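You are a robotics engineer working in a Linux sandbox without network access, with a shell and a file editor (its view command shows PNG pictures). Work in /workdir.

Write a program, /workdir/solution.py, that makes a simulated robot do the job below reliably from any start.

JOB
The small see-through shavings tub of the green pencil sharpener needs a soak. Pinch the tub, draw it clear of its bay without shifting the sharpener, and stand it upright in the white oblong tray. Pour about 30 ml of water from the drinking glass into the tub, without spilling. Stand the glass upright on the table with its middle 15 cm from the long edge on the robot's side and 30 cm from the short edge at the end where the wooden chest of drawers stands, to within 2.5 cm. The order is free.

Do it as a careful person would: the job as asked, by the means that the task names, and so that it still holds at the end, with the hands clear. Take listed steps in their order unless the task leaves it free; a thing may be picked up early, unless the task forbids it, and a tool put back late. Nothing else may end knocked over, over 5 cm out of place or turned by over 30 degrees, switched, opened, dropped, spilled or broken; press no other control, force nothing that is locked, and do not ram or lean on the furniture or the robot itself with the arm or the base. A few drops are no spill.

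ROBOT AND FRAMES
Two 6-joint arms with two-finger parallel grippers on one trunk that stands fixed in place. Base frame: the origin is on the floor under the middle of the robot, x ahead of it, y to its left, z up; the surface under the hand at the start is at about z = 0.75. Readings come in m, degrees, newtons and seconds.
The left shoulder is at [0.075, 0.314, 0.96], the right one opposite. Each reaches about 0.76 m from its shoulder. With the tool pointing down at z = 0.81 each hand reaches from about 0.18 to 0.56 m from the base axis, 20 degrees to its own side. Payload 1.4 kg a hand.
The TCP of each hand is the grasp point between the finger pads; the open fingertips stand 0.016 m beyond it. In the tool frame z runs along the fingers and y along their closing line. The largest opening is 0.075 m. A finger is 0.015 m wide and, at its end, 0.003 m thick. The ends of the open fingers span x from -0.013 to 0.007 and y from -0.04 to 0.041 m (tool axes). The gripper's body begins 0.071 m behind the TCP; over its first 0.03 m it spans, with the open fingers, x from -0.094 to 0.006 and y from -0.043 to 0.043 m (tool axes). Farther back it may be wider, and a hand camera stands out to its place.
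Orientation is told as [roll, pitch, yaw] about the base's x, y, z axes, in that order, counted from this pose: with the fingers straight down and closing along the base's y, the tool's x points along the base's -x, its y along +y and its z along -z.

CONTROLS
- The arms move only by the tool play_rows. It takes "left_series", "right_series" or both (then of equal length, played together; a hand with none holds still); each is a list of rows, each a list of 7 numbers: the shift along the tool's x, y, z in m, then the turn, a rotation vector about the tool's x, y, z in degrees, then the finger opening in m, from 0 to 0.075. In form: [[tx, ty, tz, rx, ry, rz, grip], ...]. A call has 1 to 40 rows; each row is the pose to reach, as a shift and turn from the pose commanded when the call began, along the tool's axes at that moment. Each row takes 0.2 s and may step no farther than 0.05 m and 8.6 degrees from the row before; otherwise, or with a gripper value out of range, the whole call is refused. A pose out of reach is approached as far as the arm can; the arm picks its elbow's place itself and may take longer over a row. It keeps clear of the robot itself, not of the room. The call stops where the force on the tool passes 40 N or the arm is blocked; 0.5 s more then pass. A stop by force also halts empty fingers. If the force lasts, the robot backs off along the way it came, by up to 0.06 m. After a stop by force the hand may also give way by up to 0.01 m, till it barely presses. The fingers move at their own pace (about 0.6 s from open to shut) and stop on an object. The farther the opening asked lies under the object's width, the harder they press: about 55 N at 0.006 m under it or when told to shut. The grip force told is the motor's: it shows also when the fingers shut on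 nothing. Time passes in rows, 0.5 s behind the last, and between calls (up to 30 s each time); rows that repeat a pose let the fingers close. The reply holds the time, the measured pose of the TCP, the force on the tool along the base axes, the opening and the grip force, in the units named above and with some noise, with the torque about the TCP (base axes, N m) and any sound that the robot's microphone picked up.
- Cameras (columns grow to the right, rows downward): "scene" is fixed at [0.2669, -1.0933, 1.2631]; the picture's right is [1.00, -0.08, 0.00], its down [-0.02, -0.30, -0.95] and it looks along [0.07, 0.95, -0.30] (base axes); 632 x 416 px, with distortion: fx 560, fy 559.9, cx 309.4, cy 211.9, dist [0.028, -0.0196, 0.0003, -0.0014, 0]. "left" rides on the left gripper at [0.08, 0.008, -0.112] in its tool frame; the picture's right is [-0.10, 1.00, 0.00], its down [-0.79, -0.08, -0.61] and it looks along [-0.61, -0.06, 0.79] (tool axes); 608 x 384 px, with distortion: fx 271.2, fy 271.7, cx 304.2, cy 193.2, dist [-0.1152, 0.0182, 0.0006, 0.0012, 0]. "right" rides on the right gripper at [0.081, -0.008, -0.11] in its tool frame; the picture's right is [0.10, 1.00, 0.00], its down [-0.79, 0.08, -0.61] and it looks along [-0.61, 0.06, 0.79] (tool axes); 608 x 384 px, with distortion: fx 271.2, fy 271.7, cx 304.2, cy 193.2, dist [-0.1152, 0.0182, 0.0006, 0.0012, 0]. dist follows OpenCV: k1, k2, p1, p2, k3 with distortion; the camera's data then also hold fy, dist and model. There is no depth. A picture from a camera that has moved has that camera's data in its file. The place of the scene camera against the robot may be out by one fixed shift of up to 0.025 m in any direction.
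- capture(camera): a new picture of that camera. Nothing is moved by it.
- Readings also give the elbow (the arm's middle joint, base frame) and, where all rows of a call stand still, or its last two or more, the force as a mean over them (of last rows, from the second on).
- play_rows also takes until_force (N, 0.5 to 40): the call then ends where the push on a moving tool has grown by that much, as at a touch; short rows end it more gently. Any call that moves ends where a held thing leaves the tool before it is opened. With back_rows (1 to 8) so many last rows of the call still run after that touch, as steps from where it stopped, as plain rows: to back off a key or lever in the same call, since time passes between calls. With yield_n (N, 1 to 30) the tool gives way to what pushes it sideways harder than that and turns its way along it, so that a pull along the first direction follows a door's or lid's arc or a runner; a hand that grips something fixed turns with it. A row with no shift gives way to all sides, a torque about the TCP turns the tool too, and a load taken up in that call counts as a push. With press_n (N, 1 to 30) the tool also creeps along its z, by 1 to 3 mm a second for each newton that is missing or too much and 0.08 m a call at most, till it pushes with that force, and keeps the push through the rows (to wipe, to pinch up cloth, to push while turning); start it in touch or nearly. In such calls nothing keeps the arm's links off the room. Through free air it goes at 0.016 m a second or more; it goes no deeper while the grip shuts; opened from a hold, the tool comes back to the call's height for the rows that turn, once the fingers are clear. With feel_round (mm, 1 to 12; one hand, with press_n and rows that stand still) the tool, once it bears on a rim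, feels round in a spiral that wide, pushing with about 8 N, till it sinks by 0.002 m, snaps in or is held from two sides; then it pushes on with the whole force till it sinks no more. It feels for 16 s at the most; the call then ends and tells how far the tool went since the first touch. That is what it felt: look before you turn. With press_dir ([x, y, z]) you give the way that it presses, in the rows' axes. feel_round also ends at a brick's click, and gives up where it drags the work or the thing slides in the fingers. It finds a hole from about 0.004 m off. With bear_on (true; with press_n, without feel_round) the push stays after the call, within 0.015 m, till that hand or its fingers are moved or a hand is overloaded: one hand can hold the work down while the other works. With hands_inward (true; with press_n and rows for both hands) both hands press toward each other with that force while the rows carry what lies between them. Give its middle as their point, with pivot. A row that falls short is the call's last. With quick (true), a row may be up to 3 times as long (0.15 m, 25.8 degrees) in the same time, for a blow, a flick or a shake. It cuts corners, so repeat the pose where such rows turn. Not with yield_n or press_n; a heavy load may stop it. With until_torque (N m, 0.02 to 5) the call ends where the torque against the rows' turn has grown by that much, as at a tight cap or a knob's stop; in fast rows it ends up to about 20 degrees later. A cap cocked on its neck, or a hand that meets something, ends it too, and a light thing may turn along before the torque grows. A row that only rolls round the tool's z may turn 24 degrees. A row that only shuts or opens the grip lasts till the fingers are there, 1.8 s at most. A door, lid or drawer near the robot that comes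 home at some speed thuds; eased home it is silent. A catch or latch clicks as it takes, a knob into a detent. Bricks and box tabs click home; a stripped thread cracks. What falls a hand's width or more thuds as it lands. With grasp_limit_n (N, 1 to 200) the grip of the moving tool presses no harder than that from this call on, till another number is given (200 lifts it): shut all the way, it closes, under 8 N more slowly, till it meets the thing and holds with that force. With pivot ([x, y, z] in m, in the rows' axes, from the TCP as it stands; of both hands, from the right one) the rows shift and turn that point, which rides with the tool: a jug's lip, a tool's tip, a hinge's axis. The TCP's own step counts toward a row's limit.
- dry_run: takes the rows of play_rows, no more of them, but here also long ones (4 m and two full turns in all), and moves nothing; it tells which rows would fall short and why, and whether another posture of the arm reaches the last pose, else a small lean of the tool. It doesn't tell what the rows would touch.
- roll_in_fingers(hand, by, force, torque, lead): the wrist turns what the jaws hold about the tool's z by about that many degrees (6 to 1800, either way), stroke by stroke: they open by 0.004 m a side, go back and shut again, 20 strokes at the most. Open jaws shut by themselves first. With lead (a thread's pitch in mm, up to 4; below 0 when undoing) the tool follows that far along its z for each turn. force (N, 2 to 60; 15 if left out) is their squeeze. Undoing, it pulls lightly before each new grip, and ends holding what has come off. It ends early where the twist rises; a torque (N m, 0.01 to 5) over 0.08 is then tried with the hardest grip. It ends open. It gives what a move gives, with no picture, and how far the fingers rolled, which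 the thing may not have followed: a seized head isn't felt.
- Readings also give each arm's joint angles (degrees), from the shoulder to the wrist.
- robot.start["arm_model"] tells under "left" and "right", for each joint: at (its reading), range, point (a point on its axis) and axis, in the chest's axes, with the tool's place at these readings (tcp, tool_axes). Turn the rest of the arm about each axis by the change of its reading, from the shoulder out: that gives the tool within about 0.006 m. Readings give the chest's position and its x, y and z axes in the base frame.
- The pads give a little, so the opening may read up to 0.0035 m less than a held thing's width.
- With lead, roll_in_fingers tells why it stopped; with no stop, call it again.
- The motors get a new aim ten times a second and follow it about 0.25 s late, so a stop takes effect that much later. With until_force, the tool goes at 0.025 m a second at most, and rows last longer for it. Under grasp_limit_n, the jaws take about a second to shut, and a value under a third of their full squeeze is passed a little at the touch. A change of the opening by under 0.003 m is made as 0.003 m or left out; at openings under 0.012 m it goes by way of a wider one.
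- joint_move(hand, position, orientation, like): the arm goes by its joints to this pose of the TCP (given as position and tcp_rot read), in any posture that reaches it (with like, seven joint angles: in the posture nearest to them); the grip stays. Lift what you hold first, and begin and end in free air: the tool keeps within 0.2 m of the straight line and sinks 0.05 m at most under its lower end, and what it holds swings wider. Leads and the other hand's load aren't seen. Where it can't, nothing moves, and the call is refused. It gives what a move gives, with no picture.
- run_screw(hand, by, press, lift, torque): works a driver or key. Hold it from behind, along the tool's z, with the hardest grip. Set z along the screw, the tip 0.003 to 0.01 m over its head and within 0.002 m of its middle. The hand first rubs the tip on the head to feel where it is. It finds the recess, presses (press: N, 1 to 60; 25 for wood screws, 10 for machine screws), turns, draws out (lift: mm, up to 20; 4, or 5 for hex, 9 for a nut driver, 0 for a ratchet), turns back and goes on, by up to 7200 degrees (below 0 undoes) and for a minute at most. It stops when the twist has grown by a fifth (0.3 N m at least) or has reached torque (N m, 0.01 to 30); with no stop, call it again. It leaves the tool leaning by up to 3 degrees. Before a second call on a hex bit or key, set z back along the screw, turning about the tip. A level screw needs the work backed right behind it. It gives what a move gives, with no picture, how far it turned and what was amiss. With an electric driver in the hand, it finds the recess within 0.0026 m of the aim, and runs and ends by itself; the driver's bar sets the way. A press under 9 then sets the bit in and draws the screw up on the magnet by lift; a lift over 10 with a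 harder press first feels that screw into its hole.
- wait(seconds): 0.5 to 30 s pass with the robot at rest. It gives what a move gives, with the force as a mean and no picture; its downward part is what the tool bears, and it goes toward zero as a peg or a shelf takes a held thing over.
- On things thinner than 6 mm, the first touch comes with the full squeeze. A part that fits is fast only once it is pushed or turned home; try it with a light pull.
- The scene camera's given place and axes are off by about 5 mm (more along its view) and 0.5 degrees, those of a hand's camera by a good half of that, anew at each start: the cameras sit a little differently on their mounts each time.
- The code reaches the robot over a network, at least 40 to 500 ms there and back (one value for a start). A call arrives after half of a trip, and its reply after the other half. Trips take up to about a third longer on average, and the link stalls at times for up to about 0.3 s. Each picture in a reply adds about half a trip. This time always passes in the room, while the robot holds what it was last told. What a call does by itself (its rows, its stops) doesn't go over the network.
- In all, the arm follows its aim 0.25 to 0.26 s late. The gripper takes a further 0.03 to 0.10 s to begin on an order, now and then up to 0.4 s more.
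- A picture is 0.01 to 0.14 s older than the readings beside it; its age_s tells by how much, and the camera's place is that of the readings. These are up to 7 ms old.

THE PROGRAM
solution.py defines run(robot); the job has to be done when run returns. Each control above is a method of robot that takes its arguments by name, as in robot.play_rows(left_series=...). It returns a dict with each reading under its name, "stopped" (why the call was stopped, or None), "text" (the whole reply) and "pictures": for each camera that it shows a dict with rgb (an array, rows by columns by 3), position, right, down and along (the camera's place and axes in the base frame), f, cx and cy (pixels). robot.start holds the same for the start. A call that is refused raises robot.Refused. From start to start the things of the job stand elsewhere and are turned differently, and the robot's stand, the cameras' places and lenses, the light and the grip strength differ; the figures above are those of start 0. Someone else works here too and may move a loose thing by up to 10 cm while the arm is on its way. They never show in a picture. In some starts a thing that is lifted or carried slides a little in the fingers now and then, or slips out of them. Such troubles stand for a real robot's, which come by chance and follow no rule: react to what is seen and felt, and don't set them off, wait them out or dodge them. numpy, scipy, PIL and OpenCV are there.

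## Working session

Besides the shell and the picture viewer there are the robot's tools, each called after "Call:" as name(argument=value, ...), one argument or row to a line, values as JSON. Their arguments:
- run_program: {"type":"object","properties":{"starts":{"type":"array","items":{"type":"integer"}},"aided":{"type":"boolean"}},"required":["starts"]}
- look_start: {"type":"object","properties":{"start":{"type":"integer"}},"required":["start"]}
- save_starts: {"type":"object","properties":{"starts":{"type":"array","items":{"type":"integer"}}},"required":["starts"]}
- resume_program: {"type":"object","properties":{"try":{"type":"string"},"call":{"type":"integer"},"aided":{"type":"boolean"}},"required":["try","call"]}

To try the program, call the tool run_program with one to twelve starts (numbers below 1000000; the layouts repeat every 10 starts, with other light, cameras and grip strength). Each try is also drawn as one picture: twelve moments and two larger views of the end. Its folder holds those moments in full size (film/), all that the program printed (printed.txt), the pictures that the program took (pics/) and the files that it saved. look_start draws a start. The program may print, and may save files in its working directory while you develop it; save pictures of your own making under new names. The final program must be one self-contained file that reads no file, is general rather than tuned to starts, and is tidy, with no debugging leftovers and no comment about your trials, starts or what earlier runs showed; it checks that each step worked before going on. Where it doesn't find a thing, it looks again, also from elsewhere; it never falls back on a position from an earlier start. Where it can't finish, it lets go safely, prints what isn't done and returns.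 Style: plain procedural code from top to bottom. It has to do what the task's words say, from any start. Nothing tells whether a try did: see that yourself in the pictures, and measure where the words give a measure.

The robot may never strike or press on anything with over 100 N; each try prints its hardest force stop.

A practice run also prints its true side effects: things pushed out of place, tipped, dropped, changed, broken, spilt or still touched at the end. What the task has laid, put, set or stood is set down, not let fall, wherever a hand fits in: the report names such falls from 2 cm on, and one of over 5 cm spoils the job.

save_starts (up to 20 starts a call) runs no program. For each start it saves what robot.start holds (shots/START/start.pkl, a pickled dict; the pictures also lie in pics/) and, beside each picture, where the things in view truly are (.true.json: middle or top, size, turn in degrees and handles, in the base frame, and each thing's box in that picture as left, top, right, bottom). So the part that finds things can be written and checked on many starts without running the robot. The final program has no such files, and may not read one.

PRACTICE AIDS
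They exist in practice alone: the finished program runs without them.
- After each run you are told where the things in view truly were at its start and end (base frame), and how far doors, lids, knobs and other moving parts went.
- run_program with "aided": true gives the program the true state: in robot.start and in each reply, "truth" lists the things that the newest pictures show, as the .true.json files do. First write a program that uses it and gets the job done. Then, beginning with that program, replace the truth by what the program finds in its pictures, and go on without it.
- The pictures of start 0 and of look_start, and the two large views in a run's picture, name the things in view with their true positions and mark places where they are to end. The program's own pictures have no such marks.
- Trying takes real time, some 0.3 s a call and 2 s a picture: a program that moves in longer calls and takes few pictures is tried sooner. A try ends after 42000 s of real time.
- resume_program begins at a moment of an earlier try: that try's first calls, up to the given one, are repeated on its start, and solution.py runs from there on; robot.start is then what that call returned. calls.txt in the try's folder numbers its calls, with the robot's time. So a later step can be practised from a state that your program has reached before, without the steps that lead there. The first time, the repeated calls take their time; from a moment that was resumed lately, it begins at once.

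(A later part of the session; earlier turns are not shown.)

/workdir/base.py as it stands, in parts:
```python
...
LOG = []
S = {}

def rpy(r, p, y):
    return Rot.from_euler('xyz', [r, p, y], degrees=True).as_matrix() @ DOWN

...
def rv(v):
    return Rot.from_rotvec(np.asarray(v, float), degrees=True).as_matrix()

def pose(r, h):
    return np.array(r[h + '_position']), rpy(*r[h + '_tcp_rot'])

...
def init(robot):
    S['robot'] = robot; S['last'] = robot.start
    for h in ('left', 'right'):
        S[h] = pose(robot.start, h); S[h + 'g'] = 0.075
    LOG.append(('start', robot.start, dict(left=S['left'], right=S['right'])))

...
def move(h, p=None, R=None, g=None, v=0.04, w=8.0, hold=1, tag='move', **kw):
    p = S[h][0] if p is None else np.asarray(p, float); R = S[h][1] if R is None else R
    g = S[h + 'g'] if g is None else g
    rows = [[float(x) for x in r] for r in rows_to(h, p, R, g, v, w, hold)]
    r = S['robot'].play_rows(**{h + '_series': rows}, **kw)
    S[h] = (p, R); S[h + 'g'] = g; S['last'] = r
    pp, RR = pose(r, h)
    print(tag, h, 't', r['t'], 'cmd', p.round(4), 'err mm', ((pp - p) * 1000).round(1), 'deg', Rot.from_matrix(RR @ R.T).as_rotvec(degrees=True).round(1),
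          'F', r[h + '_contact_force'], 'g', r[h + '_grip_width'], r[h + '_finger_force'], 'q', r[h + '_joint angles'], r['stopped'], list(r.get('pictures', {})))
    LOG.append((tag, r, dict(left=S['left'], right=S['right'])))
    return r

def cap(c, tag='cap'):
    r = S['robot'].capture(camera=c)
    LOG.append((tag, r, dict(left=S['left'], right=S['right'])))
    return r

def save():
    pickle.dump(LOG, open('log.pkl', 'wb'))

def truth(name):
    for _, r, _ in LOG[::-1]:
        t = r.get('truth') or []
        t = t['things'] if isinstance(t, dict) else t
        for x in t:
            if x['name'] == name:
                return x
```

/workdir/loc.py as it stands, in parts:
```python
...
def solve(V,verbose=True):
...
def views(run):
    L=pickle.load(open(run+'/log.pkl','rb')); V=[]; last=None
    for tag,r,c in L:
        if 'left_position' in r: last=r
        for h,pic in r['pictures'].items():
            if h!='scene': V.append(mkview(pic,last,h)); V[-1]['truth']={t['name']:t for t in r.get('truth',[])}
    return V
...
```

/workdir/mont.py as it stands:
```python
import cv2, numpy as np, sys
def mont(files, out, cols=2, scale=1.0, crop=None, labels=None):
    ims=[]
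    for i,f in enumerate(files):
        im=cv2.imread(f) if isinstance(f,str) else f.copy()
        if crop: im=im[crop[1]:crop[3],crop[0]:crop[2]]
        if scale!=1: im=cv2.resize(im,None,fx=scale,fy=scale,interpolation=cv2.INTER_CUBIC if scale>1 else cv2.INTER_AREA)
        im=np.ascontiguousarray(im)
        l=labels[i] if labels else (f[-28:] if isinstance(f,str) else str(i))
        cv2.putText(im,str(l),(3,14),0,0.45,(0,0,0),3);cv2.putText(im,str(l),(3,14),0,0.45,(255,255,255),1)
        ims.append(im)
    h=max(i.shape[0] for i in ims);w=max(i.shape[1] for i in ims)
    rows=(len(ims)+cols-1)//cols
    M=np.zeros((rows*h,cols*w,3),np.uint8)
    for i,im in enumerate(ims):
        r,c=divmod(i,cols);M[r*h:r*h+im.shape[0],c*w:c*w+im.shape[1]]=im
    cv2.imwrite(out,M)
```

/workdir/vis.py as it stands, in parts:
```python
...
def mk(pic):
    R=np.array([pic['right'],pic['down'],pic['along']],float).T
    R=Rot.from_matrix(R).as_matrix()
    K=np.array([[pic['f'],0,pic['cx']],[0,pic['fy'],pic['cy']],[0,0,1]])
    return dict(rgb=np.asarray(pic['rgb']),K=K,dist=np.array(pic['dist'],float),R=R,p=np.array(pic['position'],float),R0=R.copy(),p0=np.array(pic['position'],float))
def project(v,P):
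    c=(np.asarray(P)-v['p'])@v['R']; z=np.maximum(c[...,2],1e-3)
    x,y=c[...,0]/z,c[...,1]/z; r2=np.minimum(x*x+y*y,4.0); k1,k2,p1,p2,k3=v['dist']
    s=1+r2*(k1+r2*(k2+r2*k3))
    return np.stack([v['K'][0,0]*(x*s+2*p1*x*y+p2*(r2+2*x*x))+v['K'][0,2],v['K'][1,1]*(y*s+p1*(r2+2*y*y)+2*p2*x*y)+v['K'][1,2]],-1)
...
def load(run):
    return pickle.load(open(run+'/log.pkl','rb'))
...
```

View /workdir/v/a.png

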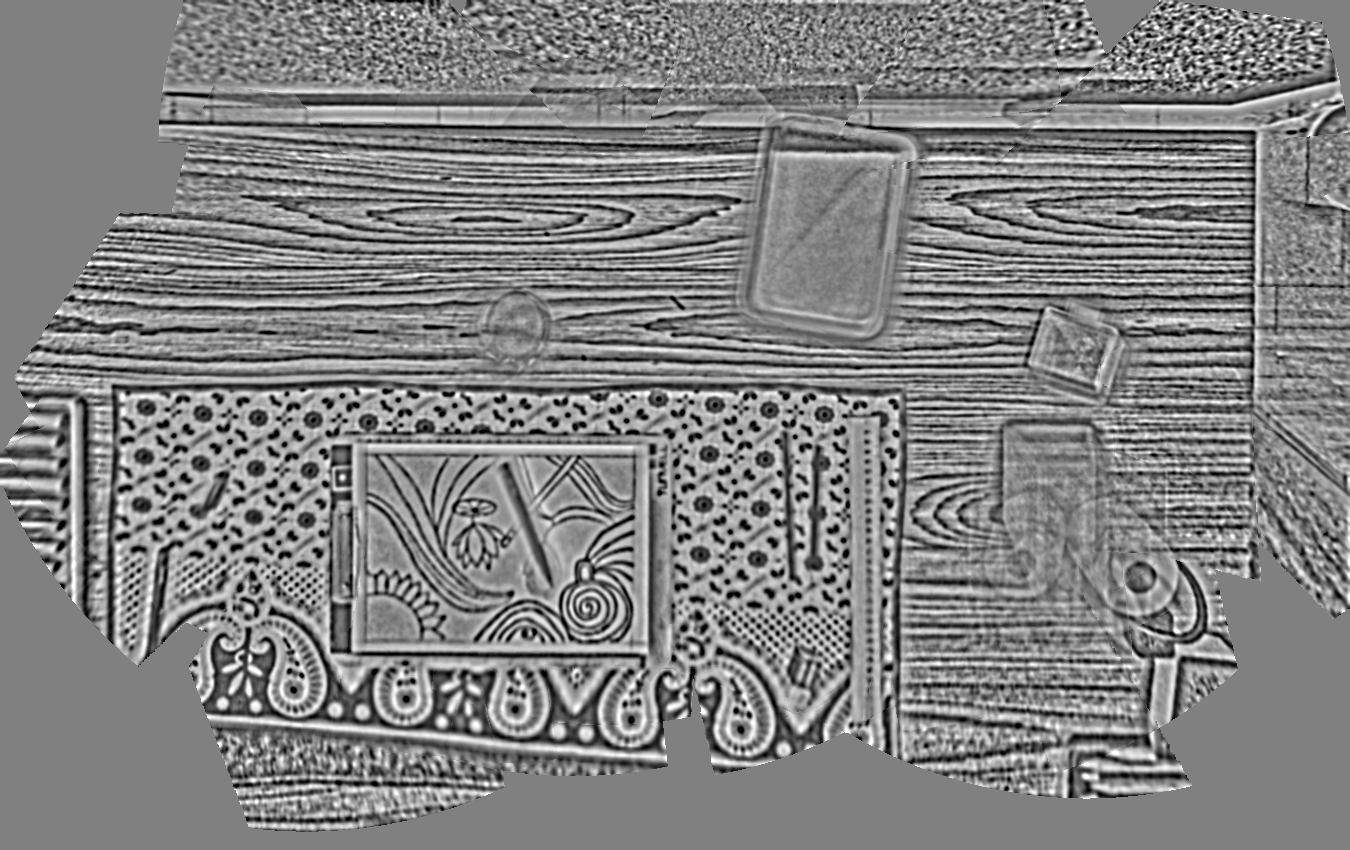

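```bash
cd /workdir
python3 loc.py runs/003_start0 2>&1| head -4; python3 loc.py runs/003_start3 2>&1| head -4; python3 loc.py runs/003_start0 >/dev/null 2>&1; python3 loc.py runs/003_start3 >/dev/null 2>&1
cat > em.py <<'E'
from loc import *
def chain(model,q):
    R=np.eye(3); t=np.zeros(3); out=[]
    for j in (0,1,3,4,5,6):
        a=np.array(model['axis'][j]); a/=np.linalg.norm(a); c=np.array(model['point'][j])+[0,0,.96]
        out.append((R@c+t,R@a)); T=base.rv(a*(q[j]-model['at'][j])); t=t+R@(c-T@c); R=R@T
    return out,R@(np.array(model['tcp'])+[0,0,.96])+t,R@np.array(model['tool_axes']).T
for run in ['runs/003_start0','runs/003_start3','runs/003_start5']:
    V=pickle.load(open(run+'/V.pkl','rb')); am=pickle.load(open(run+'/log.pkl','rb'))[0][1]['arm_model']
    V=[v for v in V if v['n']>60]
    for mode in ('mount','joints','joints+flex','joints+flex+gain'):
        rows=[];y=[]
        for v in V:
            ax,p,R=chain(am[v['hand']],v['q']); J=np.array([np.r_[np.cross(a,v['tp']-c),v['tR'].T@a] for c,a in ax]).T
            if mode=='mount' and v is V[5]: print('fk err',(p-v['tp'])*1000)
            Mt=np.block([[v['tR'],np.zeros((3,3))],[np.zeros((3,3)),np.eye(3)]])
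            cm=v['tp']+v['tR']@[-.04,0,-.12]; tq=np.array([np.cross(cm-c,[0,0,-1])@a for c,a in ax])
            qq=np.radians(np.delete(v['q'],2)-[0,20,90,70,90,0])
            blk=np.c_[Mt*([.004]*3+[.05 if mode=='mount' else .01]*3),J*.04*(mode!='mount'),J*tq*.04*('flex' in mode),J*qq*.02*('gain' in mode),np.eye(6)[:,:3]*.005]
            z=np.zeros_like(blk); pc=v['p']-[.3,0,.75]
            gauge=np.array([np.r_[pc,0,0,0]*.05,np.r_[np.cross([0,0,1],v['tp']),v['tR'].T@[0,0,1]]*.05]).T
            rows.append(np.c_[blk,z,gauge] if v['hand']=='left' else np.c_[z,blk,gauge]); y.append(v['x'])
        s=np.tile([.001]*3+[.004]*3,len(V)); A=np.vstack(rows)/s[:,None]; b=np.concatenate(y)/s
        x=np.linalg.solve(A.T@A+np.eye(A.shape[1]),A.T@b); r=((b-A@x)*s).reshape(-1,6)
        print(run,mode,'rms mm',r[:,:3].std(0)*1000,'deg',np.degrees(r[:,3:].std(0)),'max',np.abs(r[:,:3]).max()*1000,np.degrees(np.abs(r[:,3:]).max()))
        if mode=='joints+flex':
            for o in (0,27): print('   mount',(x[o:o+3]*4).round(1),np.degrees(x[o+3:o+6]*.01).round(1),'joff',np.degrees(x[o+6:o+12]*.04).round(1),'flex',np.degrees(x[o+12:o+18]*.04).round(1),'base',(x[o+24:o+27]*5).round(1),x[-2]*5)
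print(np.round([c for c,a in chain(am['right'],[0,0,0,90,90,90,0])[0]],4),chain(am['right'],[0,0,0,90,90,90,0])[1:])
E
python3 em.py
```

```text
[ WARN:0@23.410] global loadsave.cpp:1063 imwrite_ Unsupported depth image for selected encoder is fallbacked to CV_8U.
0 156 1588 inl 0.69 med 0.3577176238439667 3.6
1 311 4290 inl 0.51 med 0.6613818827241393 5.8
2 302 5267 inl 0.66 med 0.4220678046780398 5.7
[ WARN:0@24.803] global loadsave.cpp:1063 imwrite_ Unsupported depth image for selected encoder is fallbacked to CV_8U.
0 165 1692 inl 0.79 med 0.2648155967550337 3.4
1 339 5089 inl 0.82 med 0.21351143448032747 6.4
2 357 6848 inl 0.84 med 0.17188664628648045 6.2
fk err [0.3947 0.1426 0.0159]
runs/003_start0 mount rms mm [1.6597 1.948  2.3403] deg [1.3083 0.7395 0.5144] max 7.666726768429558 2.5593149945130023
runs/003_start0 joints rms mm [0.9838 1.3342 1.7062] deg [0.3561 0.3183 0.1978] max 4.946214205030649 1.2106287784371568
runs/003_start0 joints+flex rms mm [0.9411 1.3179 1.6444] deg [0.3459 0.3308 0.1922] max 4.892853723144959 1.226224106082525
   mount [ 2.3 -2.2 -4.1] [-0.1 -0.2  0.1] joff [ 0.8 -0.1 -0.2 -2.8  0.8 -1.4] flex [ 0.   1.3  0.   1.5  1.5 -0.1] base [-8.2  1.3  2.1] -1.5948128608278853
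   mount [-1.   0.8 -7.4] [ 0.1 -0.2 -0.1] joff [-0.2 -0.6 -0.3 -1.5  1.5 -1.1] flex [0.  0.8 1.9 2.5 0.6 0. ] base [-7.3  0.3  1.6] -1.5948128608278853
runs/003_start0 joints+flex+gain rms mm [0.8759 1.2934 1.5704] deg [0.3522 0.2893 0.1843] max 4.770963987349976 1.2603541767007498
fk err [-0.2828  0.166  -0.1385]
runs/003_start3 mount rms mm [1.8336 1.8803 0.9322] deg [0.8316 0.4502 0.6073] max 6.290202876870245 2.2182328987176936
runs/003_start3 joints rms mm [0.7843 0.6375 0.7864] deg [0.1846 0.1976 0.1172] max 2.1046057204894053 0.48088997414470214
runs/003_start3 joints+flex rms mm [0.6923 0.6083 0.7783] deg [0.1646 0.1854 0.1112] max 2.121151507334153 0.46472164456129467
   mount [ 0.1  2.2 -5.2] [-0.2 -0.2 -0.1] joff [-1.4 -0.3  0.2  2.5 -1.4  1.4] flex [ 0.   0.8  0.9  2.3  2.2 -0. ] base [7.2 2.  0.8] -0.5763841463110949
   mount [ 2.  -0.7 -2.5] [ 0.2 -0.1 -0.2] joff [ 0.9  0.3 -0.2 -0.4  0.6 -2.9] flex [ 0.  -0.3  2.5  2.6  0.7  0. ] base [ 4.2 -0.4  4.1] -0.5763841463110949
runs/003_start3 joints+flex+gain rms mm [0.5968 0.5622 0.7376] deg [0.151  0.1155 0.1099] max 2.0651524385899065 0.5226276965542388
fk err [-0.1735  0.1622 -0.1646]
runs/003_start5 mount rms mm [2.6392 1.7844 2.3998] deg [0.9679 1.3601 0.8636] max 11.11708110061902 4.142919541223201
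runs/003_start5 joints rms mm [0.6153 0.6276 0.6677] deg [0.1894 0.158  0.1443] max 1.6240956979262033 0.3474488680466451
runs/003_start5 joints+flex rms mm [0.5459 0.62   0.6445] deg [0.1646 0.1599 0.1367] max 1.5884682826712513 0.3296768085346015
   mount [-3.8  1.8  1.9] [-0.4 -0.1  0. ] joff [ 0.6 -0.4  0.3 -4.  -0.7 -0.6] flex [ 0.   1.2  0.4  1.5  1.7 -0. ] base [-12.3   2.8   3.1] -1.011071751944084
   mount [-0.9  1.3 -3.6] [-0.1 -0.4  0.1] joff [-1.1  0.2 -1.  -1.5 -1.6  1.7] flex [0.  0.5 1.5 2.1 1.1 0. ] base [-10.1  -4.6   2.1] -1.011071751944084
runs/003_start5 joints+flex+gain rms mm [0.478  0.5841 0.6181] deg [0.1517 0.1306 0.1075] max 1.52831200566429 0.3589741828538431
[[ 0.06   -0.3     0.9191]
 [ 0.08   -0.3     0.96  ]
 [ 0.08   -0.3     1.224 ]
 [ 0.325  -0.3     1.2839]
 [ 0.3645 -0.3     1.2099]
 [ 0.325  -0.3     1.1746]] (array([ 0.281 , -0.3   ,  1.0437]), array([[-1.    , -0.0001, -0.0001],
       [-0.    ,  1.    ,  0.    ],
       [ 0.0002, -0.    , -1.    ]]))
```

```bash
cd /workdir
python3 -c "
from vis import *
# beam corners triangulated from scene pictures
obs={'front right top':[(0,(210,359)),(5,(191,339)),(6,(131,291)),(7,(272,358)),(8,(23,265)),(10,(102,293))],'front right bottom':[(0,(204,403)),(5,(184,370)),(6,(133,325)),(7,(266,398)),(8,(26,308)),(10,(104,326))],'front left top':[(0,(237,190)),(6,(335,171)),(8,(432,189)),(2,(480,193)),(3,(446,187)),(4,(192,174))]}
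for k,o in obs.items():
    V=[mk(pickle.load(open(f'shots/{i}/start.pkl','rb'))['pictures']['scene']) for i,_ in o]
    s=least_squares(lambda P:np.concatenate([project(v,P)-p for v,(_,p) in zip(V,o)]),[.1,0,.85]); print(k,s.x,np.abs(s.fun).max())
"
cat > p3.py <<'E'

def show():
    for n in ('shavings tub', 'brush water glass'):
        t = dict(truth(n)); t.pop('box', 0); t.pop('size', 0); say('   ', t)

def run(robot):
    init(robot)
    try:
        move('right', [0.30, -0.35, 0.97], rpy(0, 0, 0))
        R = rpy(0, -30, -5)
        p = np.array([0.455, 0.295, 0.782])
        move('left', p + [0, 0, 0.06], R, g=0.04); cap('left')
        move('left', p, v=0.015); cap('left')
        move('left', g=0, hold=3, grasp_limit_n=15); cap('left'); show()
        move('left', p + [0, 0, 0.04], v=0.01); cap('left'); show()
        R = rpy(0, -30, -40); q = np.array([0.366, 0.006, 0.786]) + rv([0, 0, -40]) @ [-0.008, 0.03, 0]
        move('left', q + [0, 0, 0.04], R, v=0.02); cap('left'); show()
        move('left', q, v=0.008); cap('left'); show()
        move('left', q - [0, 0, 0.004], v=0.008); cap('left'); show()
        move('left', g=0.03); move('left', q + [0, 0, 0.08], v=0.015); cap('left'); show()
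        move('left', [0.33, 0.12, 0.84], rpy(0, -5, -70), g=0.075); cap('left')
        R = rpy(0, -30, 5); p = np.array([0.456, -0.266, 0.825]) + rv([0, 0, 5]) @ [-0.008, -0.034, 0]
        move('right', p + [0, 0, 0.06], R, g=0.04); cap('right')
        move('right', p, v=0.015); cap('right')
        move('right', g=0, hold=3); cap('right'); show()
        move('right', p + [0, 0, 0.04], v=0.008); cap('right'); cap('scene'); show()
    finally:
        save()
E
python3 - <<'E'
s=open('/workdir/base.py').read()
s=s.replace("def rpy(r, p, y):","def say(*a):\n    print(*a, file=open('say.txt', 'a'))\n\ndef rpy(r, p, y):",1)
s=s.replace("    print(tag, h,","    say(tag, h,").replace("list(r.get('pictures', {})))","[l for l in r['text'].split('\\n')[1:] if not l.startswith(('left_', 'right_', 'chest', h + ' joints'))])")
open('/workdir/base.py','w').write(s)
E
cat base.py p3.py > solution.py
```

```text
front right top [ 0.1752 -0.4284  0.8594] 8.458218609632922
front right bottom [ 0.1636 -0.4271  0.7961] 8.428570784975818
front left top [0.1771 0.4266 0.862 ] 3.503876798556888
```

Call:
run_program(
  starts=[0],
  aided=true,
)

```text
start 0: the program ran to its end; ended at 46 s after 29 calls; force stops 0; side effects: water glass is still touched; picture: runs/004_start0/film.png
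truly, at the start (base frame, m): shavings tub middle [0.46, 0.256, 0.77], turned -5.0 degrees; palette top [0.366, 0.006, 0.754], turned 1.0 degrees; brush water glass middle [0.456, -0.266, 0.793], turned -18.0 degrees; front table edge top [0.4, -0.3, 0.75], turned -90.0 degrees; palette tray middle [0.366, 0.006, 0.758], turned 1.0 degrees
truly, at the end (base frame, m): shavings tub middle [0.362, -0.006, 0.774], turned -41.0 degrees; palette top [0.366, 0.006, 0.754], turned 1.0 degrees; brush water glass middle [0.436, -0.271, 0.809], turned -11.0 degrees; front table edge top [0.4, -0.3, 0.75], turned -90.0 degrees; palette tray middle [0.366, 0.006, 0.758], turned 1.0 degrees; marker middle [0.673, -0.271, 0.759], turned -82.0 degrees; drawing middle [0.7, -0.3, 0.754], its own corners [[0.595, -0.152, 0.754], [0.595, -0.449, 0.754], [0.805, -0.449, 0.754], [0.805, -0.152, 0.754]], 100% lying open; clipboard middle [0.703, -0.3, 0.756], turned -90.0 degrees; wire clip middle [0.704, -0.448, 0.757], turned to 0.3 degrees (shut 0.0, open 48.0); flowered tablecloth middle [0.741, -0.295, 0.75], its own corners [[0.538, 0.107, 0.751], [0.538, -0.692, 0.751], [0.948, -0.695, 0.751], [0.948, 0.105, 0.751]], 100% lying open; electric pencil sharpener middle [0.62, 0.25, 0.816], turned -90.0 degrees; 2B drawing pencil middle [0.666, 0.015, 0.754], turned -105.0 degrees; HB drawing pencil middle [0.664, -0.011, 0.754], turned -103.0 degrees; marker cap middle [0.642, -0.582, 0.757], turned -141.0 degrees; ruler middle [0.72, 0.068, 0.753], turned 1.0 degrees; electric pencil sharpener cord middle [0.701, 0.305, 0.791]
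truly, parts that move: wire clip turns from 0 (shut) to 48 (open) degrees: 0.3 at the start, 0.3 to 0.3 on the way, 0.3 at the end
```

```bash
cd /workdir; cut -c1-230 runs/004_start0/say.txt | sed 's/ q \[[^]]*\]//; s/name//; s/foot_top_z//' | awk '!seen[$0]++'; python3 -c "
from mont import *
import glob
f=sorted(glob.glob('runs/004_start0/pics/*.png'))[3:]
mont([f[i] for i in (1,3,8,10,12,13)],'v/a.png',2)
"
```

```text
move right t 2.5 cmd [ 0.3  -0.35  0.97] err mm [-3.2 -1.2  1.5] deg [-0.3 -0.1 -0.4] F [-2.8, -0.1, -0.5] g 0.0751 0.1 None []
move left t 5.5 cmd [0.455 0.295 0.842] err mm [0.7 0.1 6.4] deg [-0.1 -0.5 -0.6] F [-0.1, 0.7, 2.4] g 0.04 0.0 None []
move left t 8.2 cmd [0.455 0.295 0.782] err mm [2.2 0.5 5.6] deg [-0.1 -0.5 -0.5] F [-0.3, 0.4, 2.2] g 0.04 0.0 None []
move left t 13.0 cmd [0.455 0.295 0.782] err mm [2.  0.3 4.7] deg [-0.2 -0.5 -0.1] F [-0.7, 1.4, 1.8] g 0.0024 18.0 None []
    {'': 'shavings tub', 'centre': [0.46, 0.258, 0.77], 'yaw': -6.0, 'tilt': 0, '': [0.75, 0.79]}
    {'': 'brush water glass', 'centre': [0.456, -0.266, 0.793], 'yaw': -18.0, 'tilt': 0, '': [0.75, 0.835]}
move left t 15.8 cmd [0.455 0.295 0.822] err mm [-5.1  0.5 -6.7] deg [-0.2  1.1 -0. ] F [0.3, 0.0, -3.0] g 0.0024 18.3 None []
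    {'': 'shavings tub', 'centre': [0.452, 0.258, 0.797], 'yaw': -6.0, 'tilt': 2, '': [0.776, 0.819]}
move left t 20.4 cmd [0.3792 0.0341 0.826 ] err mm [-0.9  0.9  1.5] deg [-0.5 -0.3 -0.2] F [-2.0, 2.8, 1.1] g 0.0024 17.5 None []
    {'': 'shavings tub', 'centre': [0.358, -0.003, 0.809], 'yaw': -41.0, 'tilt': 1, '': [0.788, 0.83]}
move left t 23.3 cmd [0.3792 0.0341 0.786 ] err mm [ 1.7 -1.3  6.3] deg [-0.6 -0.4 -0.2] F [-2.1, 1.5, 3.4] g 0.0024 18.3 None []
    {'': 'shavings tub', 'centre': [0.361, -0.005, 0.774], 'yaw': -41.0, 'tilt': 1, '': [0.754, 0.795]}
move left t 25.3 cmd [0.3792 0.0341 0.782 ] err mm [ 2.6 -1.6  9.3] deg [-0.7 -0.6 -0.1] F [-1.5, 1.9, 3.7] g 0.0027 18.5 None []
    {'': 'shavings tub', 'centre': [0.361, -0.006, 0.774], 'yaw': -41.0, 'tilt': 0, '': [0.754, 0.794]}
move left t 27.9 cmd [0.3792 0.0341 0.782 ] err mm [ 2.5 -1.9  8.8] deg [-0.8 -0.7 -0.1] F [-0.6, 0.9, 3.0] g 0.0297 0.0 None []
move left t 30.3 cmd [0.3792 0.0341 0.866 ] err mm [-2.   2.1 -6.6] deg [ 0.3  0.6 -0.1] F [0.1, 0.6, -1.9] g 0.0297 0.1 None []
    {'': 'shavings tub', 'centre': [0.362, -0.006, 0.774], 'yaw': -41.0, 'tilt': 0, '': [0.754, 0.794]}
move left t 33.1 cmd [0.33 0.12 0.84] err mm [ 1.3 -3.1  3.6] deg [-0.8 -0.4  0.3] F [-1.3, 0.9, 0.6] g 0.0751 0.0 None []
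move right t 36.0 cmd [ 0.451  -0.3006  0.885 ] err mm [ 1.5 -2.5  5.1] deg [-0.3 -0.5 -0.1] F [2.1, -1.7, 1.5] g 0.04 0.1 None []
move right t 38.7 cmd [ 0.451  -0.3006  0.825 ] err mm [ 1.8 -1.   5.3] deg [-0.2 -0.5 -0.1] F [-0.3, -0.4, 2.8] g 0.04 0.1 None []
move right t 41.5 cmd [ 0.451  -0.3006  0.825 ] err mm [ 2.2 -0.4  5.4] deg [-0.  -0.6  0. ] F [-0.2, -0.3, 4.0] g 0.0051 55.3 None []
    {'': 'brush water glass', 'centre': [0.453, -0.267, 0.793], 'yaw': -12.0, 'tilt': 0, '': [0.75, 0.836]}
move right t 44.7 cmd [ 0.451  -0.3006  0.865 ] err mm [-11.9  -0.9 -15.5] deg [-0.2  3.1 -0.1] F [0.3, -0.5, -5.1] g 0.0046 54.8 None []
    {'': 'brush water glass', 'centre': [0.436, -0.271, 0.809], 'yaw': -11.0, 'tilt': 5, '': [0.763, 0.855]}
```

View /workdir/v/a.png

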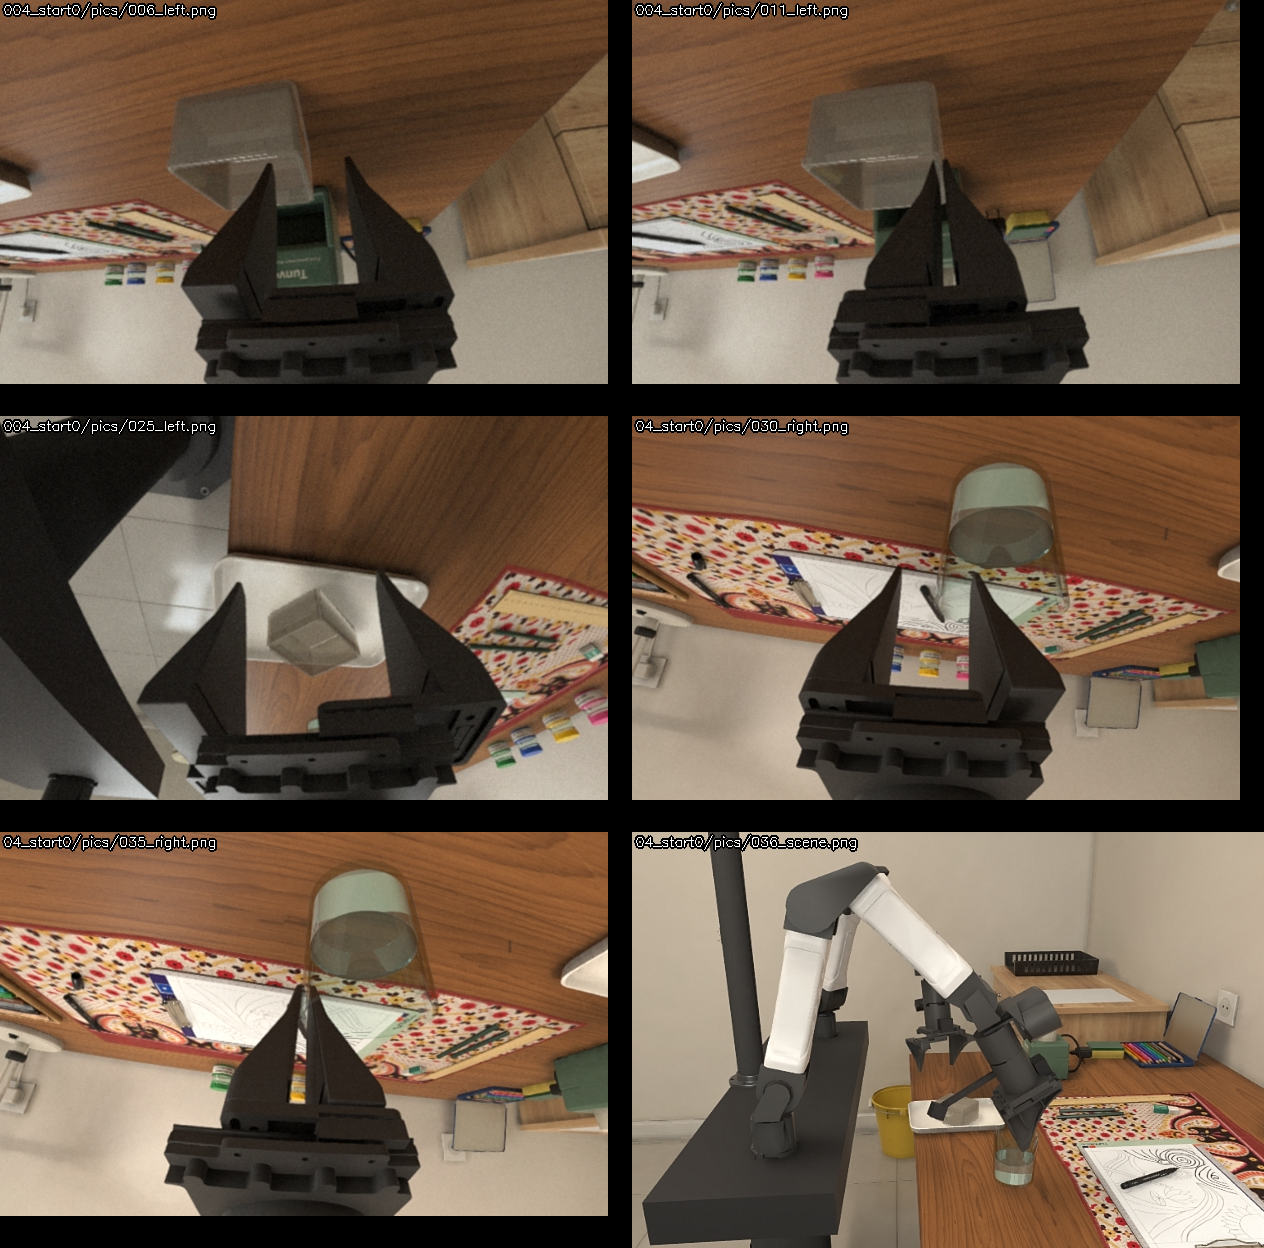

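```bash
cd /workdir
tail -4 runs/004_start0/calls.txt; cat > p4.py <<'E'

def show():
    for n in ('shavings tub', 'brush water glass'):
        t = dict(truth(n)); t.pop('box', 0); t.pop('size', 0); say('   ', t)

def settle(h, p, R, n=2, **kw):
    for k in range(n):
        r = move(h, p + S['dp'], S['dR'] @ R, **kw)
        pp, RR = pose(r, h)
        S['dp'] = S['dp'] + 0.8 * (p - pp); S['dR'] = rv(0.8 * Rot.from_matrix(R @ RR.T).as_rotvec(degrees=True)) @ S['dR']

def run(robot):
    init(robot)
    try:
        S['left'] = (np.array([0.33, 0.12, 0.84]), rpy(0, -5, -70)); S['right'] = (np.array([0.451, -0.3006, 0.865]), rpy(0, -30, 5)); S['rightg'] = 0
        S['dp'] = np.array([0.006, 0.003, 0.008]); S['dR'] = rv([0, -2.5, 0])
        move('left', [0.33, 0.35, 0.95], rpy(0, -5, -30))
        move('right', [0.451, -0.3006, 0.93], v=0.01)
        lip = np.array([0.0, 0.069, 0.008]); tub = np.array([0.364, -0.010, 0.794])
        for a in (0, 30, 50, 56, 60, 63, 66, 69, 72, 75, 50, 0):
            G = rv([0, 0, 20]) @ rv([-a, 0, 0])
            z = np.interp(a, [0, 30, 50, 60, 70], [0.11, 0.08, 0.045, 0.032, 0.028])
            settle('right', tub + [0, 0, z] - G @ lip, G @ rpy(0, -31, 0), n=2 if a in (0, 50) else 1, v=0.012, w=3)
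            if a > 55:
                r = robot.wait(seconds=2); say([l for l in r['text'].split('\n')[1:] if not l.startswith(('left_', 'right_', 'chest'))], r['right_contact_force'])
            cap('right'); say('tilt', a); show()
            if a in (66, 72): cap('scene')
    finally:
        save()
E
cat base.py p4.py > solution.py
```

```text
26 42.0 s capture
27 44.7 s play_rows
28 45.1 s capture
29 45.8 s capture
```

Call:
resume_program(
  try="004_start0",
  call=27,
  aided=true,
)

```text
start 0: the program ran to its end; ended at 114 s after 39 calls; force stops 0; side effects: spilled 8 ml or g; water glass is still touched; something was spilt; picture: runs/005_start0/film.png
truly, at the start (base frame, m): shavings tub middle [0.46, 0.256, 0.77], turned -5.0 degrees; palette top [0.366, 0.006, 0.754], turned 1.0 degrees; brush water glass middle [0.456, -0.266, 0.793], turned -18.0 degrees; front table edge top [0.4, -0.3, 0.75], turned -90.0 degrees; palette tray middle [0.366, 0.006, 0.758], turned 1.0 degrees
truly, at the end (base frame, m): shavings tub middle [0.361, -0.005, 0.774], turned -42.0 degrees; palette top [0.366, 0.006, 0.754], turned 1.0 degrees; brush water glass middle [0.378, -0.043, 0.856], turned 5.0 degrees; front table edge top [0.4, -0.3, 0.75], turned -90.0 degrees; palette tray middle [0.366, 0.006, 0.758], turned 1.0 degrees; HB drawing pencil middle [0.664, -0.011, 0.754], turned -103.0 degrees; 2B drawing pencil middle [0.666, 0.015, 0.754], turned -105.0 degrees; electric pencil sharpener middle [0.62, 0.25, 0.816], turned -90.0 degrees; marker middle [0.673, -0.271, 0.759], turned -82.0 degrees; ruler middle [0.72, 0.068, 0.753], turned 1.0 degrees; electric pencil sharpener cord middle [0.701, 0.305, 0.791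]; drawing middle [0.7, -0.3, 0.754], its own corners [[0.595, -0.152, 0.754], [0.595, -0.449, 0.754], [0.805, -0.449, 0.754], [0.805, -0.152, 0.754]], 100% lying open; clipboard middle [0.703, -0.3, 0.756], turned -90.0 degrees; flowered tablecloth middle [0.741, -0.295, 0.75], its own corners [[0.538, 0.107, 0.751], [0.538, -0.692, 0.751], [0.948, -0.695, 0.751], [0.948, 0.105, 0.751]], 100% lying open
truly, parts that move: wire clip turns from 0 (shut) to 48 (open) degrees: 0.3 at the start, 0.3 to 0.3 on the way, 0.3 at the end
```

```bash
cd /workdir; grep -v shavings runs/005_start0/say.txt | sed 's/ q \[[^]]*\]//; s/name.: .brush water glass.//; s/foot_top_z//; s/cmd \[[^]]*\]//; s/move right//' | cut -c1-200; python3 -c "
from mont import *
import glob
f=sorted(glob.glob('runs/005_start0/pics/*right.png'));print(len(f))
f=f[-12:]
mont([f[i] for i in (2,3,4,5,6,7,8,9,11)],'v/a.png',3,1.5,crop=(260,0,580,260))
mont(sorted(glob.glob('runs/005_start0/pics/*scene.png'))[-2:],'v/b.png',2,3,crop=(240,160,440,320))
"
```

```text
move left t 47.2  err mm [-2.2 -0.4 -2.8] deg [0.1 0.4 0.3] F [-0.8, 0.4, -1.9] g 0.0751 0.0 None []
 t 49.8  err mm [ -9.   -1.1 -16.2] deg [-0.3  3.2 -0.2] F [-0.4, 0.0, -3.9] g 0.0046 55.4 None []
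 t 55.0  err mm [-10.8  -9.4 -10.5] deg [-1.9  2.6  0.2] F [-2.7, -4.7, -3.4] g 0.0046 54.8 None []
 t 56.3  err mm [-11.8 -10.2 -11. ] deg [-2.4  2.4  0.5] F [-3.2, -3.0, -2.8] g 0.0046 55.0 None []
tilt 0
    {', 'centre': [0.378, -0.045, 0.854], 'yaw': 5.0, 'tilt': 5, '': [0.807, 0.901]}
 t 60.1  err mm [-5.7 -2.8 -8.6] deg [0.1 2.3 0.5] F [-0.4, -2.2, -2.2] g 0.0046 55.0 None []
tilt 30
    {', 'centre': [0.392, -0.051, 0.854], 'yaw': 6.0, 'tilt': 32, '': [0.794, 0.915]}
 t 63.4  err mm [ -3.2   1.2 -10. ] deg [ 1.8  2.2 -0.3] F [-0.6, -4.6, -2.3] g 0.0046 55.1 None []
 t 64.7  err mm [ -2.9   1.9 -12. ] deg [ 1.9  2.3 -0.5] F [-0.2, -0.3, -2.0] g 0.0046 55.2 None []
tilt 50
    {', 'centre': [0.388, -0.061, 0.835], 'yaw': 10.0, 'tilt': 53, '': [0.773, 0.897]}
 t 67.1  err mm [ -3.4   1.  -11.6] deg [ 2.2  2.  -0.8] F [-0.8, -5.1, -2.3] g 0.0046 55.3 None []
[] [-0.7, -5.0, -1.9]
tilt 56
    {', 'centre': [0.387, -0.062, 0.835], 'yaw': 11.0, 'tilt': 59, '': [0.774, 0.897]}
 t 72.4  err mm [ -3.4   0.8 -10.9] deg [ 2.4  1.9 -0.8] F [-1.1, -5.3, -1.3] g 0.0046 55.2 None []
[] [-0.4, -5.2, -0.6]
tilt 60
    {', 'centre': [0.387, -0.062, 0.835], 'yaw': 13.0, 'tilt': 63, '': [0.775, 0.895]}
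 t 77.4  err mm [ -2.7   0.5 -10.6] deg [ 2.7  1.8 -1.2] F [-1.1, -5.7, -1.4] g 0.0046 55.1 None []
[] [0.1, -5.3, -1.3]
tilt 63
    {', 'centre': [0.388, -0.061, 0.837], 'yaw': 13.0, 'tilt': 66, '': [0.777, 0.896]}
 t 82.6  err mm [ -3.1   0.1 -10.5] deg [ 2.8  1.6 -1.2] F [-0.2, -5.9, -1.0] g 0.0046 55.3 None []
[] [-0.1, -5.9, -1.1]
tilt 66
    {', 'centre': [0.387, -0.06, 0.838], 'yaw': 14.0, 'tilt': 69, '': [0.779, 0.896]}
 t 88.4  err mm [-2.9 -0.2 -9.4] deg [ 2.9  1.3 -1.2] F [-0.6, -5.7, -1.7] g 0.0046 55.5 None []
[] [-0.3, -5.8, -2.9]
tilt 69
    {', 'centre': [0.387, -0.059, 0.84], 'yaw': 15.0, 'tilt': 72, '': [0.783, 0.897]}
 t 93.6  err mm [-2.5 -1.9 -9.4] deg [ 2.9  1.1 -1.4] F [-0.5, -6.1, -1.6] g 0.0046 55.0 None []
[] [-0.7, -5.7, -1.4]
tilt 72
    {', 'centre': [0.387, -0.06, 0.842], 'yaw': 16.0, 'tilt': 75, '': [0.786, 0.897]}
 t 99.0  err mm [ -0.6  -6.4 -10.2] deg [ 5.2  1.6 -1.5] F [-0.2, -7.0, -1.2] g 0.0046 55.3 None ['right hand out of reach, approached as far as the arm can: row 1 (row 1: joint 4 at its end (1 is at 
[] [0.0, -5.0, -0.9]
tilt 75
    {', 'centre': [0.387, -0.06, 0.842], 'yaw': 16.0, 'tilt': 75, '': [0.787, 0.898]}
 t 105.4  err mm [ -2.1  -4.5 -13.9] deg [2.8 2.1 0.1] F [-0.9, -0.3, -3.1] g 0.0046 54.9 None []
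 t 106.8  err mm [ -2.6  -5.1 -15.9] deg [2.5 2.5 0.3] F [0.2, 1.2, -4.0] g 0.0046 55.1 None []
tilt 50
    {', 'centre': [0.385, -0.062, 0.834], 'yaw': 11.0, 'tilt': 54, '': [0.773, 0.896]}
 t 112.0  err mm [ -3.6  -9.9 -13.7] deg [0.8 2.9 0.3] F [1.3, 3.3, -1.0] g 0.0046 55.0 None []
 t 113.3  err mm [ -3.8 -10.5 -13.5] deg [0.8 3.1 0.5] F [3.3, 3.3, -0.5] g 0.0046 54.7 None []
tilt 0
    {', 'centre': [0.378, -0.043, 0.856], 'yaw': 5.0, 'tilt': 4, '': [0.809, 0.902]}
12
```

View /workdir/v/a.png

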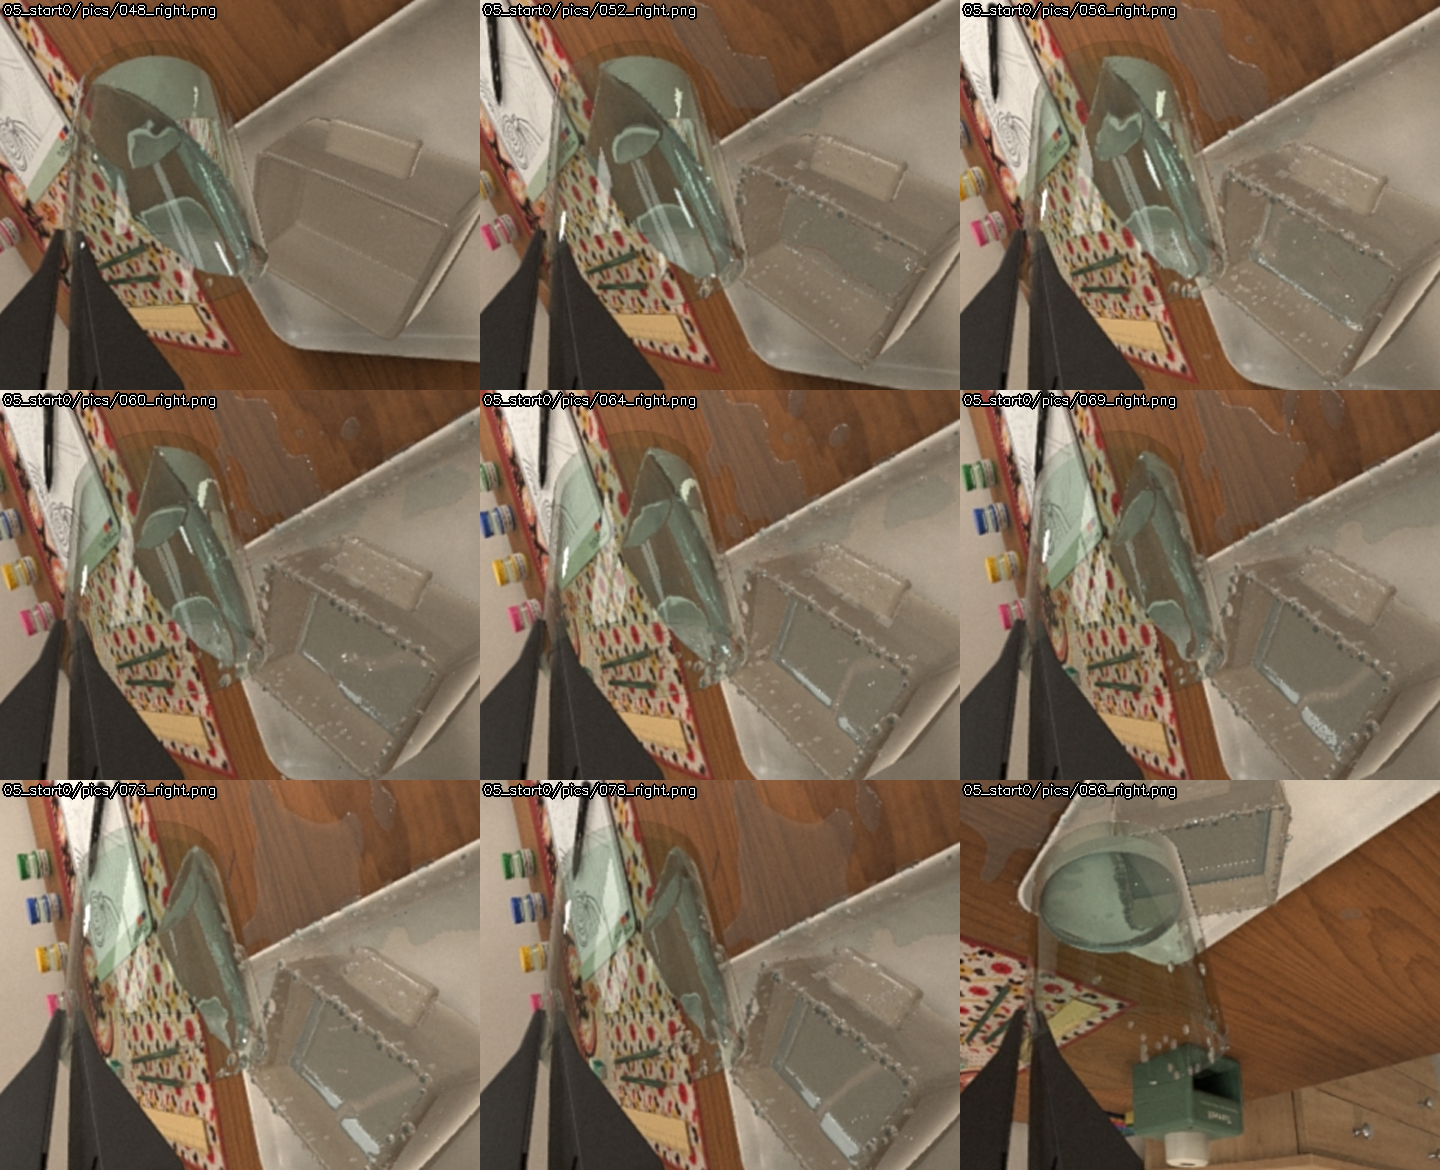

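View /workdir/v/b.png

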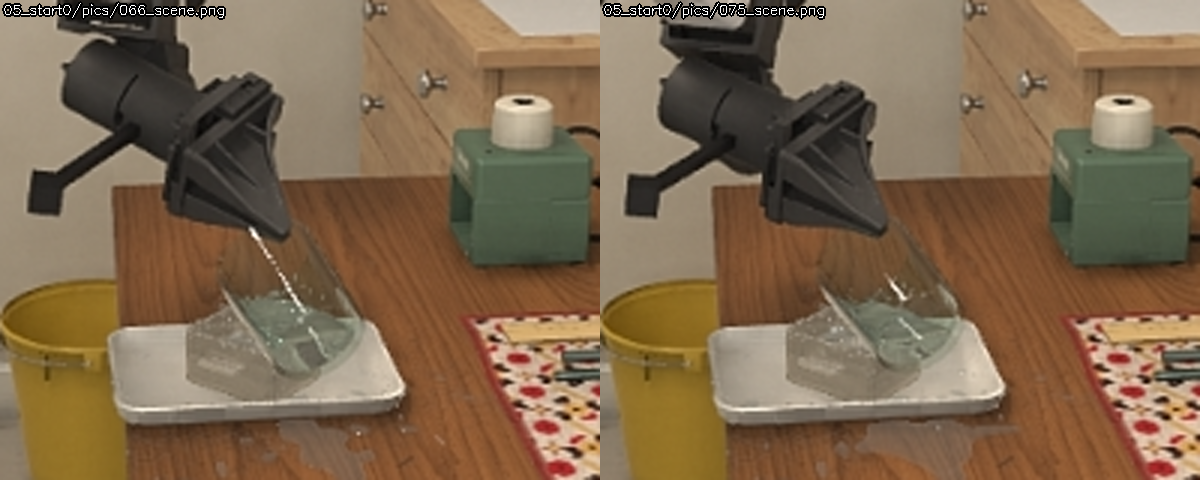

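```bash
cd /workdir
python3 - <<'E'
s=open('/workdir/p4.py').read()
a=s.index("        for a in (0, 30")
s=s[:a]+'''        def at(a):
            G = rv([0, 0, 20]) @ rv([-a, 0, 0])
            z = np.interp(a, [0, 30, 45, 60, 70], [0.11, 0.08, 0.052, 0.036, 0.030])
            return tub + [0, 0, z] - G @ lip, G @ rpy(0, -31, 0)
        for a in (0, 30, 45):
            settle('right', *at(a), n=2 if a in (0, 45) else 1, v=0.012, w=3)
        cap('right'); show()
        p0, R0 = S['right']; rows = []
        for a in [49, 53, 57, 61, 63] + [63] * 7 + [57, 50, 45, 45]:
            p, R = at(a); p = p + S['dp']; R = S['dR'] @ R
            rows.append([*map(float, R0.T @ (p - p0)), *map(float, Rot.from_matrix(R0.T @ R).as_rotvec(degrees=True)), 0])
        r = robot.play_rows(right_series=rows); say(r['text']); LOG.append(('pour', r, {}))
        cap('right'); show(); cap('scene')
        for a in (30, 0):
            settle('right', *at(a), n=1, v=0.012, w=3)
        cap('right'); show()
    finally:
        save()
'''
open('/workdir/p5.py','w').write(s)
import pickle
L=pickle.load(open('/workdir/runs/003_start3/log.pkl','rb'))
for tag,r,c in L[:16]:
    print(tag,r.get('t'),r.get('left_position'),[t['centre'] for t in r['truth'] if t['name']=='shavings tub'])
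E
cat base.py p5.py > solution.py
```

```text
start 0.0 [0.3042, 0.2508, 1.0016] [[0.371, 0.195, 0.77]]
move 3.0 [0.3042, 0.2509, 1.0017] [[0.371, 0.195, 0.77]]
move 4.9 [0.4672, 0.145, 0.94] [[0.371, 0.195, 0.77]]
cap None None [[0.371, 0.195, 0.77]]
move 7.2 [0.3759, 0.2975, 0.9649] [[0.371, 0.195, 0.77]]
cap None None [[0.371, 0.195, 0.77]]
move 9.7 [0.3864, 0.083, 0.9524] [[0.371, 0.195, 0.77]]
cap None None [[0.371, 0.195, 0.77]]
move 11.6 [0.2722, 0.1031, 0.9738] [[0.371, 0.195, 0.77]]
cap None None [[0.371, 0.195, 0.77]]
move 16.2 [0.4288, 0.358, 0.9655] [[0.371, 0.195, 0.77]]
cap None None [[0.371, 0.195, 0.77]]
move 18.9 [0.3005, 0.2026, 0.9695] [[0.371, 0.195, 0.77]]
cap None None [[0.371, 0.195, 0.77]]
move 21.4 [0.2652, 0.0228, 0.9604] [[0.371, 0.195, 0.77]]
cap None None [[0.371, 0.195, 0.77]]
```

Call:
resume_program(
  try="004_start0",
  call=27,
  aided=true,
)

```text
start 0: the program ran to its end; ended at 76 s after 14 calls; force stops 0; side effects: water glass is still touched; picture: runs/006_start0/film.png
truly, at the start (base frame, m): shavings tub middle [0.46, 0.256, 0.77], turned -5.0 degrees; palette top [0.366, 0.006, 0.754], turned 1.0 degrees; brush water glass middle [0.456, -0.266, 0.793], turned -18.0 degrees; front table edge top [0.4, -0.3, 0.75], turned -90.0 degrees; palette tray middle [0.366, 0.006, 0.758], turned 1.0 degrees
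truly, at the end (base frame, m): shavings tub middle [0.362, -0.006, 0.774], turned -41.0 degrees; palette top [0.366, 0.006, 0.754], turned 1.0 degrees; brush water glass middle [0.374, -0.049, 0.853], turned 5.0 degrees; front table edge top [0.4, -0.3, 0.75], turned -90.0 degrees; palette tray middle [0.366, 0.006, 0.758], turned 1.0 degrees; HB drawing pencil middle [0.664, -0.011, 0.754], turned -103.0 degrees; 2B drawing pencil middle [0.666, 0.015, 0.754], turned -105.0 degrees; electric pencil sharpener middle [0.62, 0.25, 0.816], turned -90.0 degrees; marker middle [0.673, -0.271, 0.759], turned -82.0 degrees; ruler middle [0.72, 0.068, 0.753], turned 1.0 degrees; electric pencil sharpener cord middle [0.701, 0.305, 0.791]; drawing middle [0.7, -0.3, 0.754], its own corners [[0.595, -0.152, 0.754], [0.595, -0.449, 0.754], [0.805, -0.449, 0.754], [0.805, -0.152, 0.754]], 100% lying open; clipboard middle [0.703, -0.3, 0.756], turned -90.0 degrees; flowered tablecloth middle [0.741, -0.295, 0.75], its own corners [[0.538, 0.107, 0.751], [0.538, -0.692, 0.751], [0.948, -0.695, 0.751], [0.948, 0.105, 0.751]], 100% lying open
truly, parts that move: wire clip turns from 0 (shut) to 48 (open) degrees: 0.3 at the start, 0.3 to 0.3 on the way, 0.3 at the end
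```

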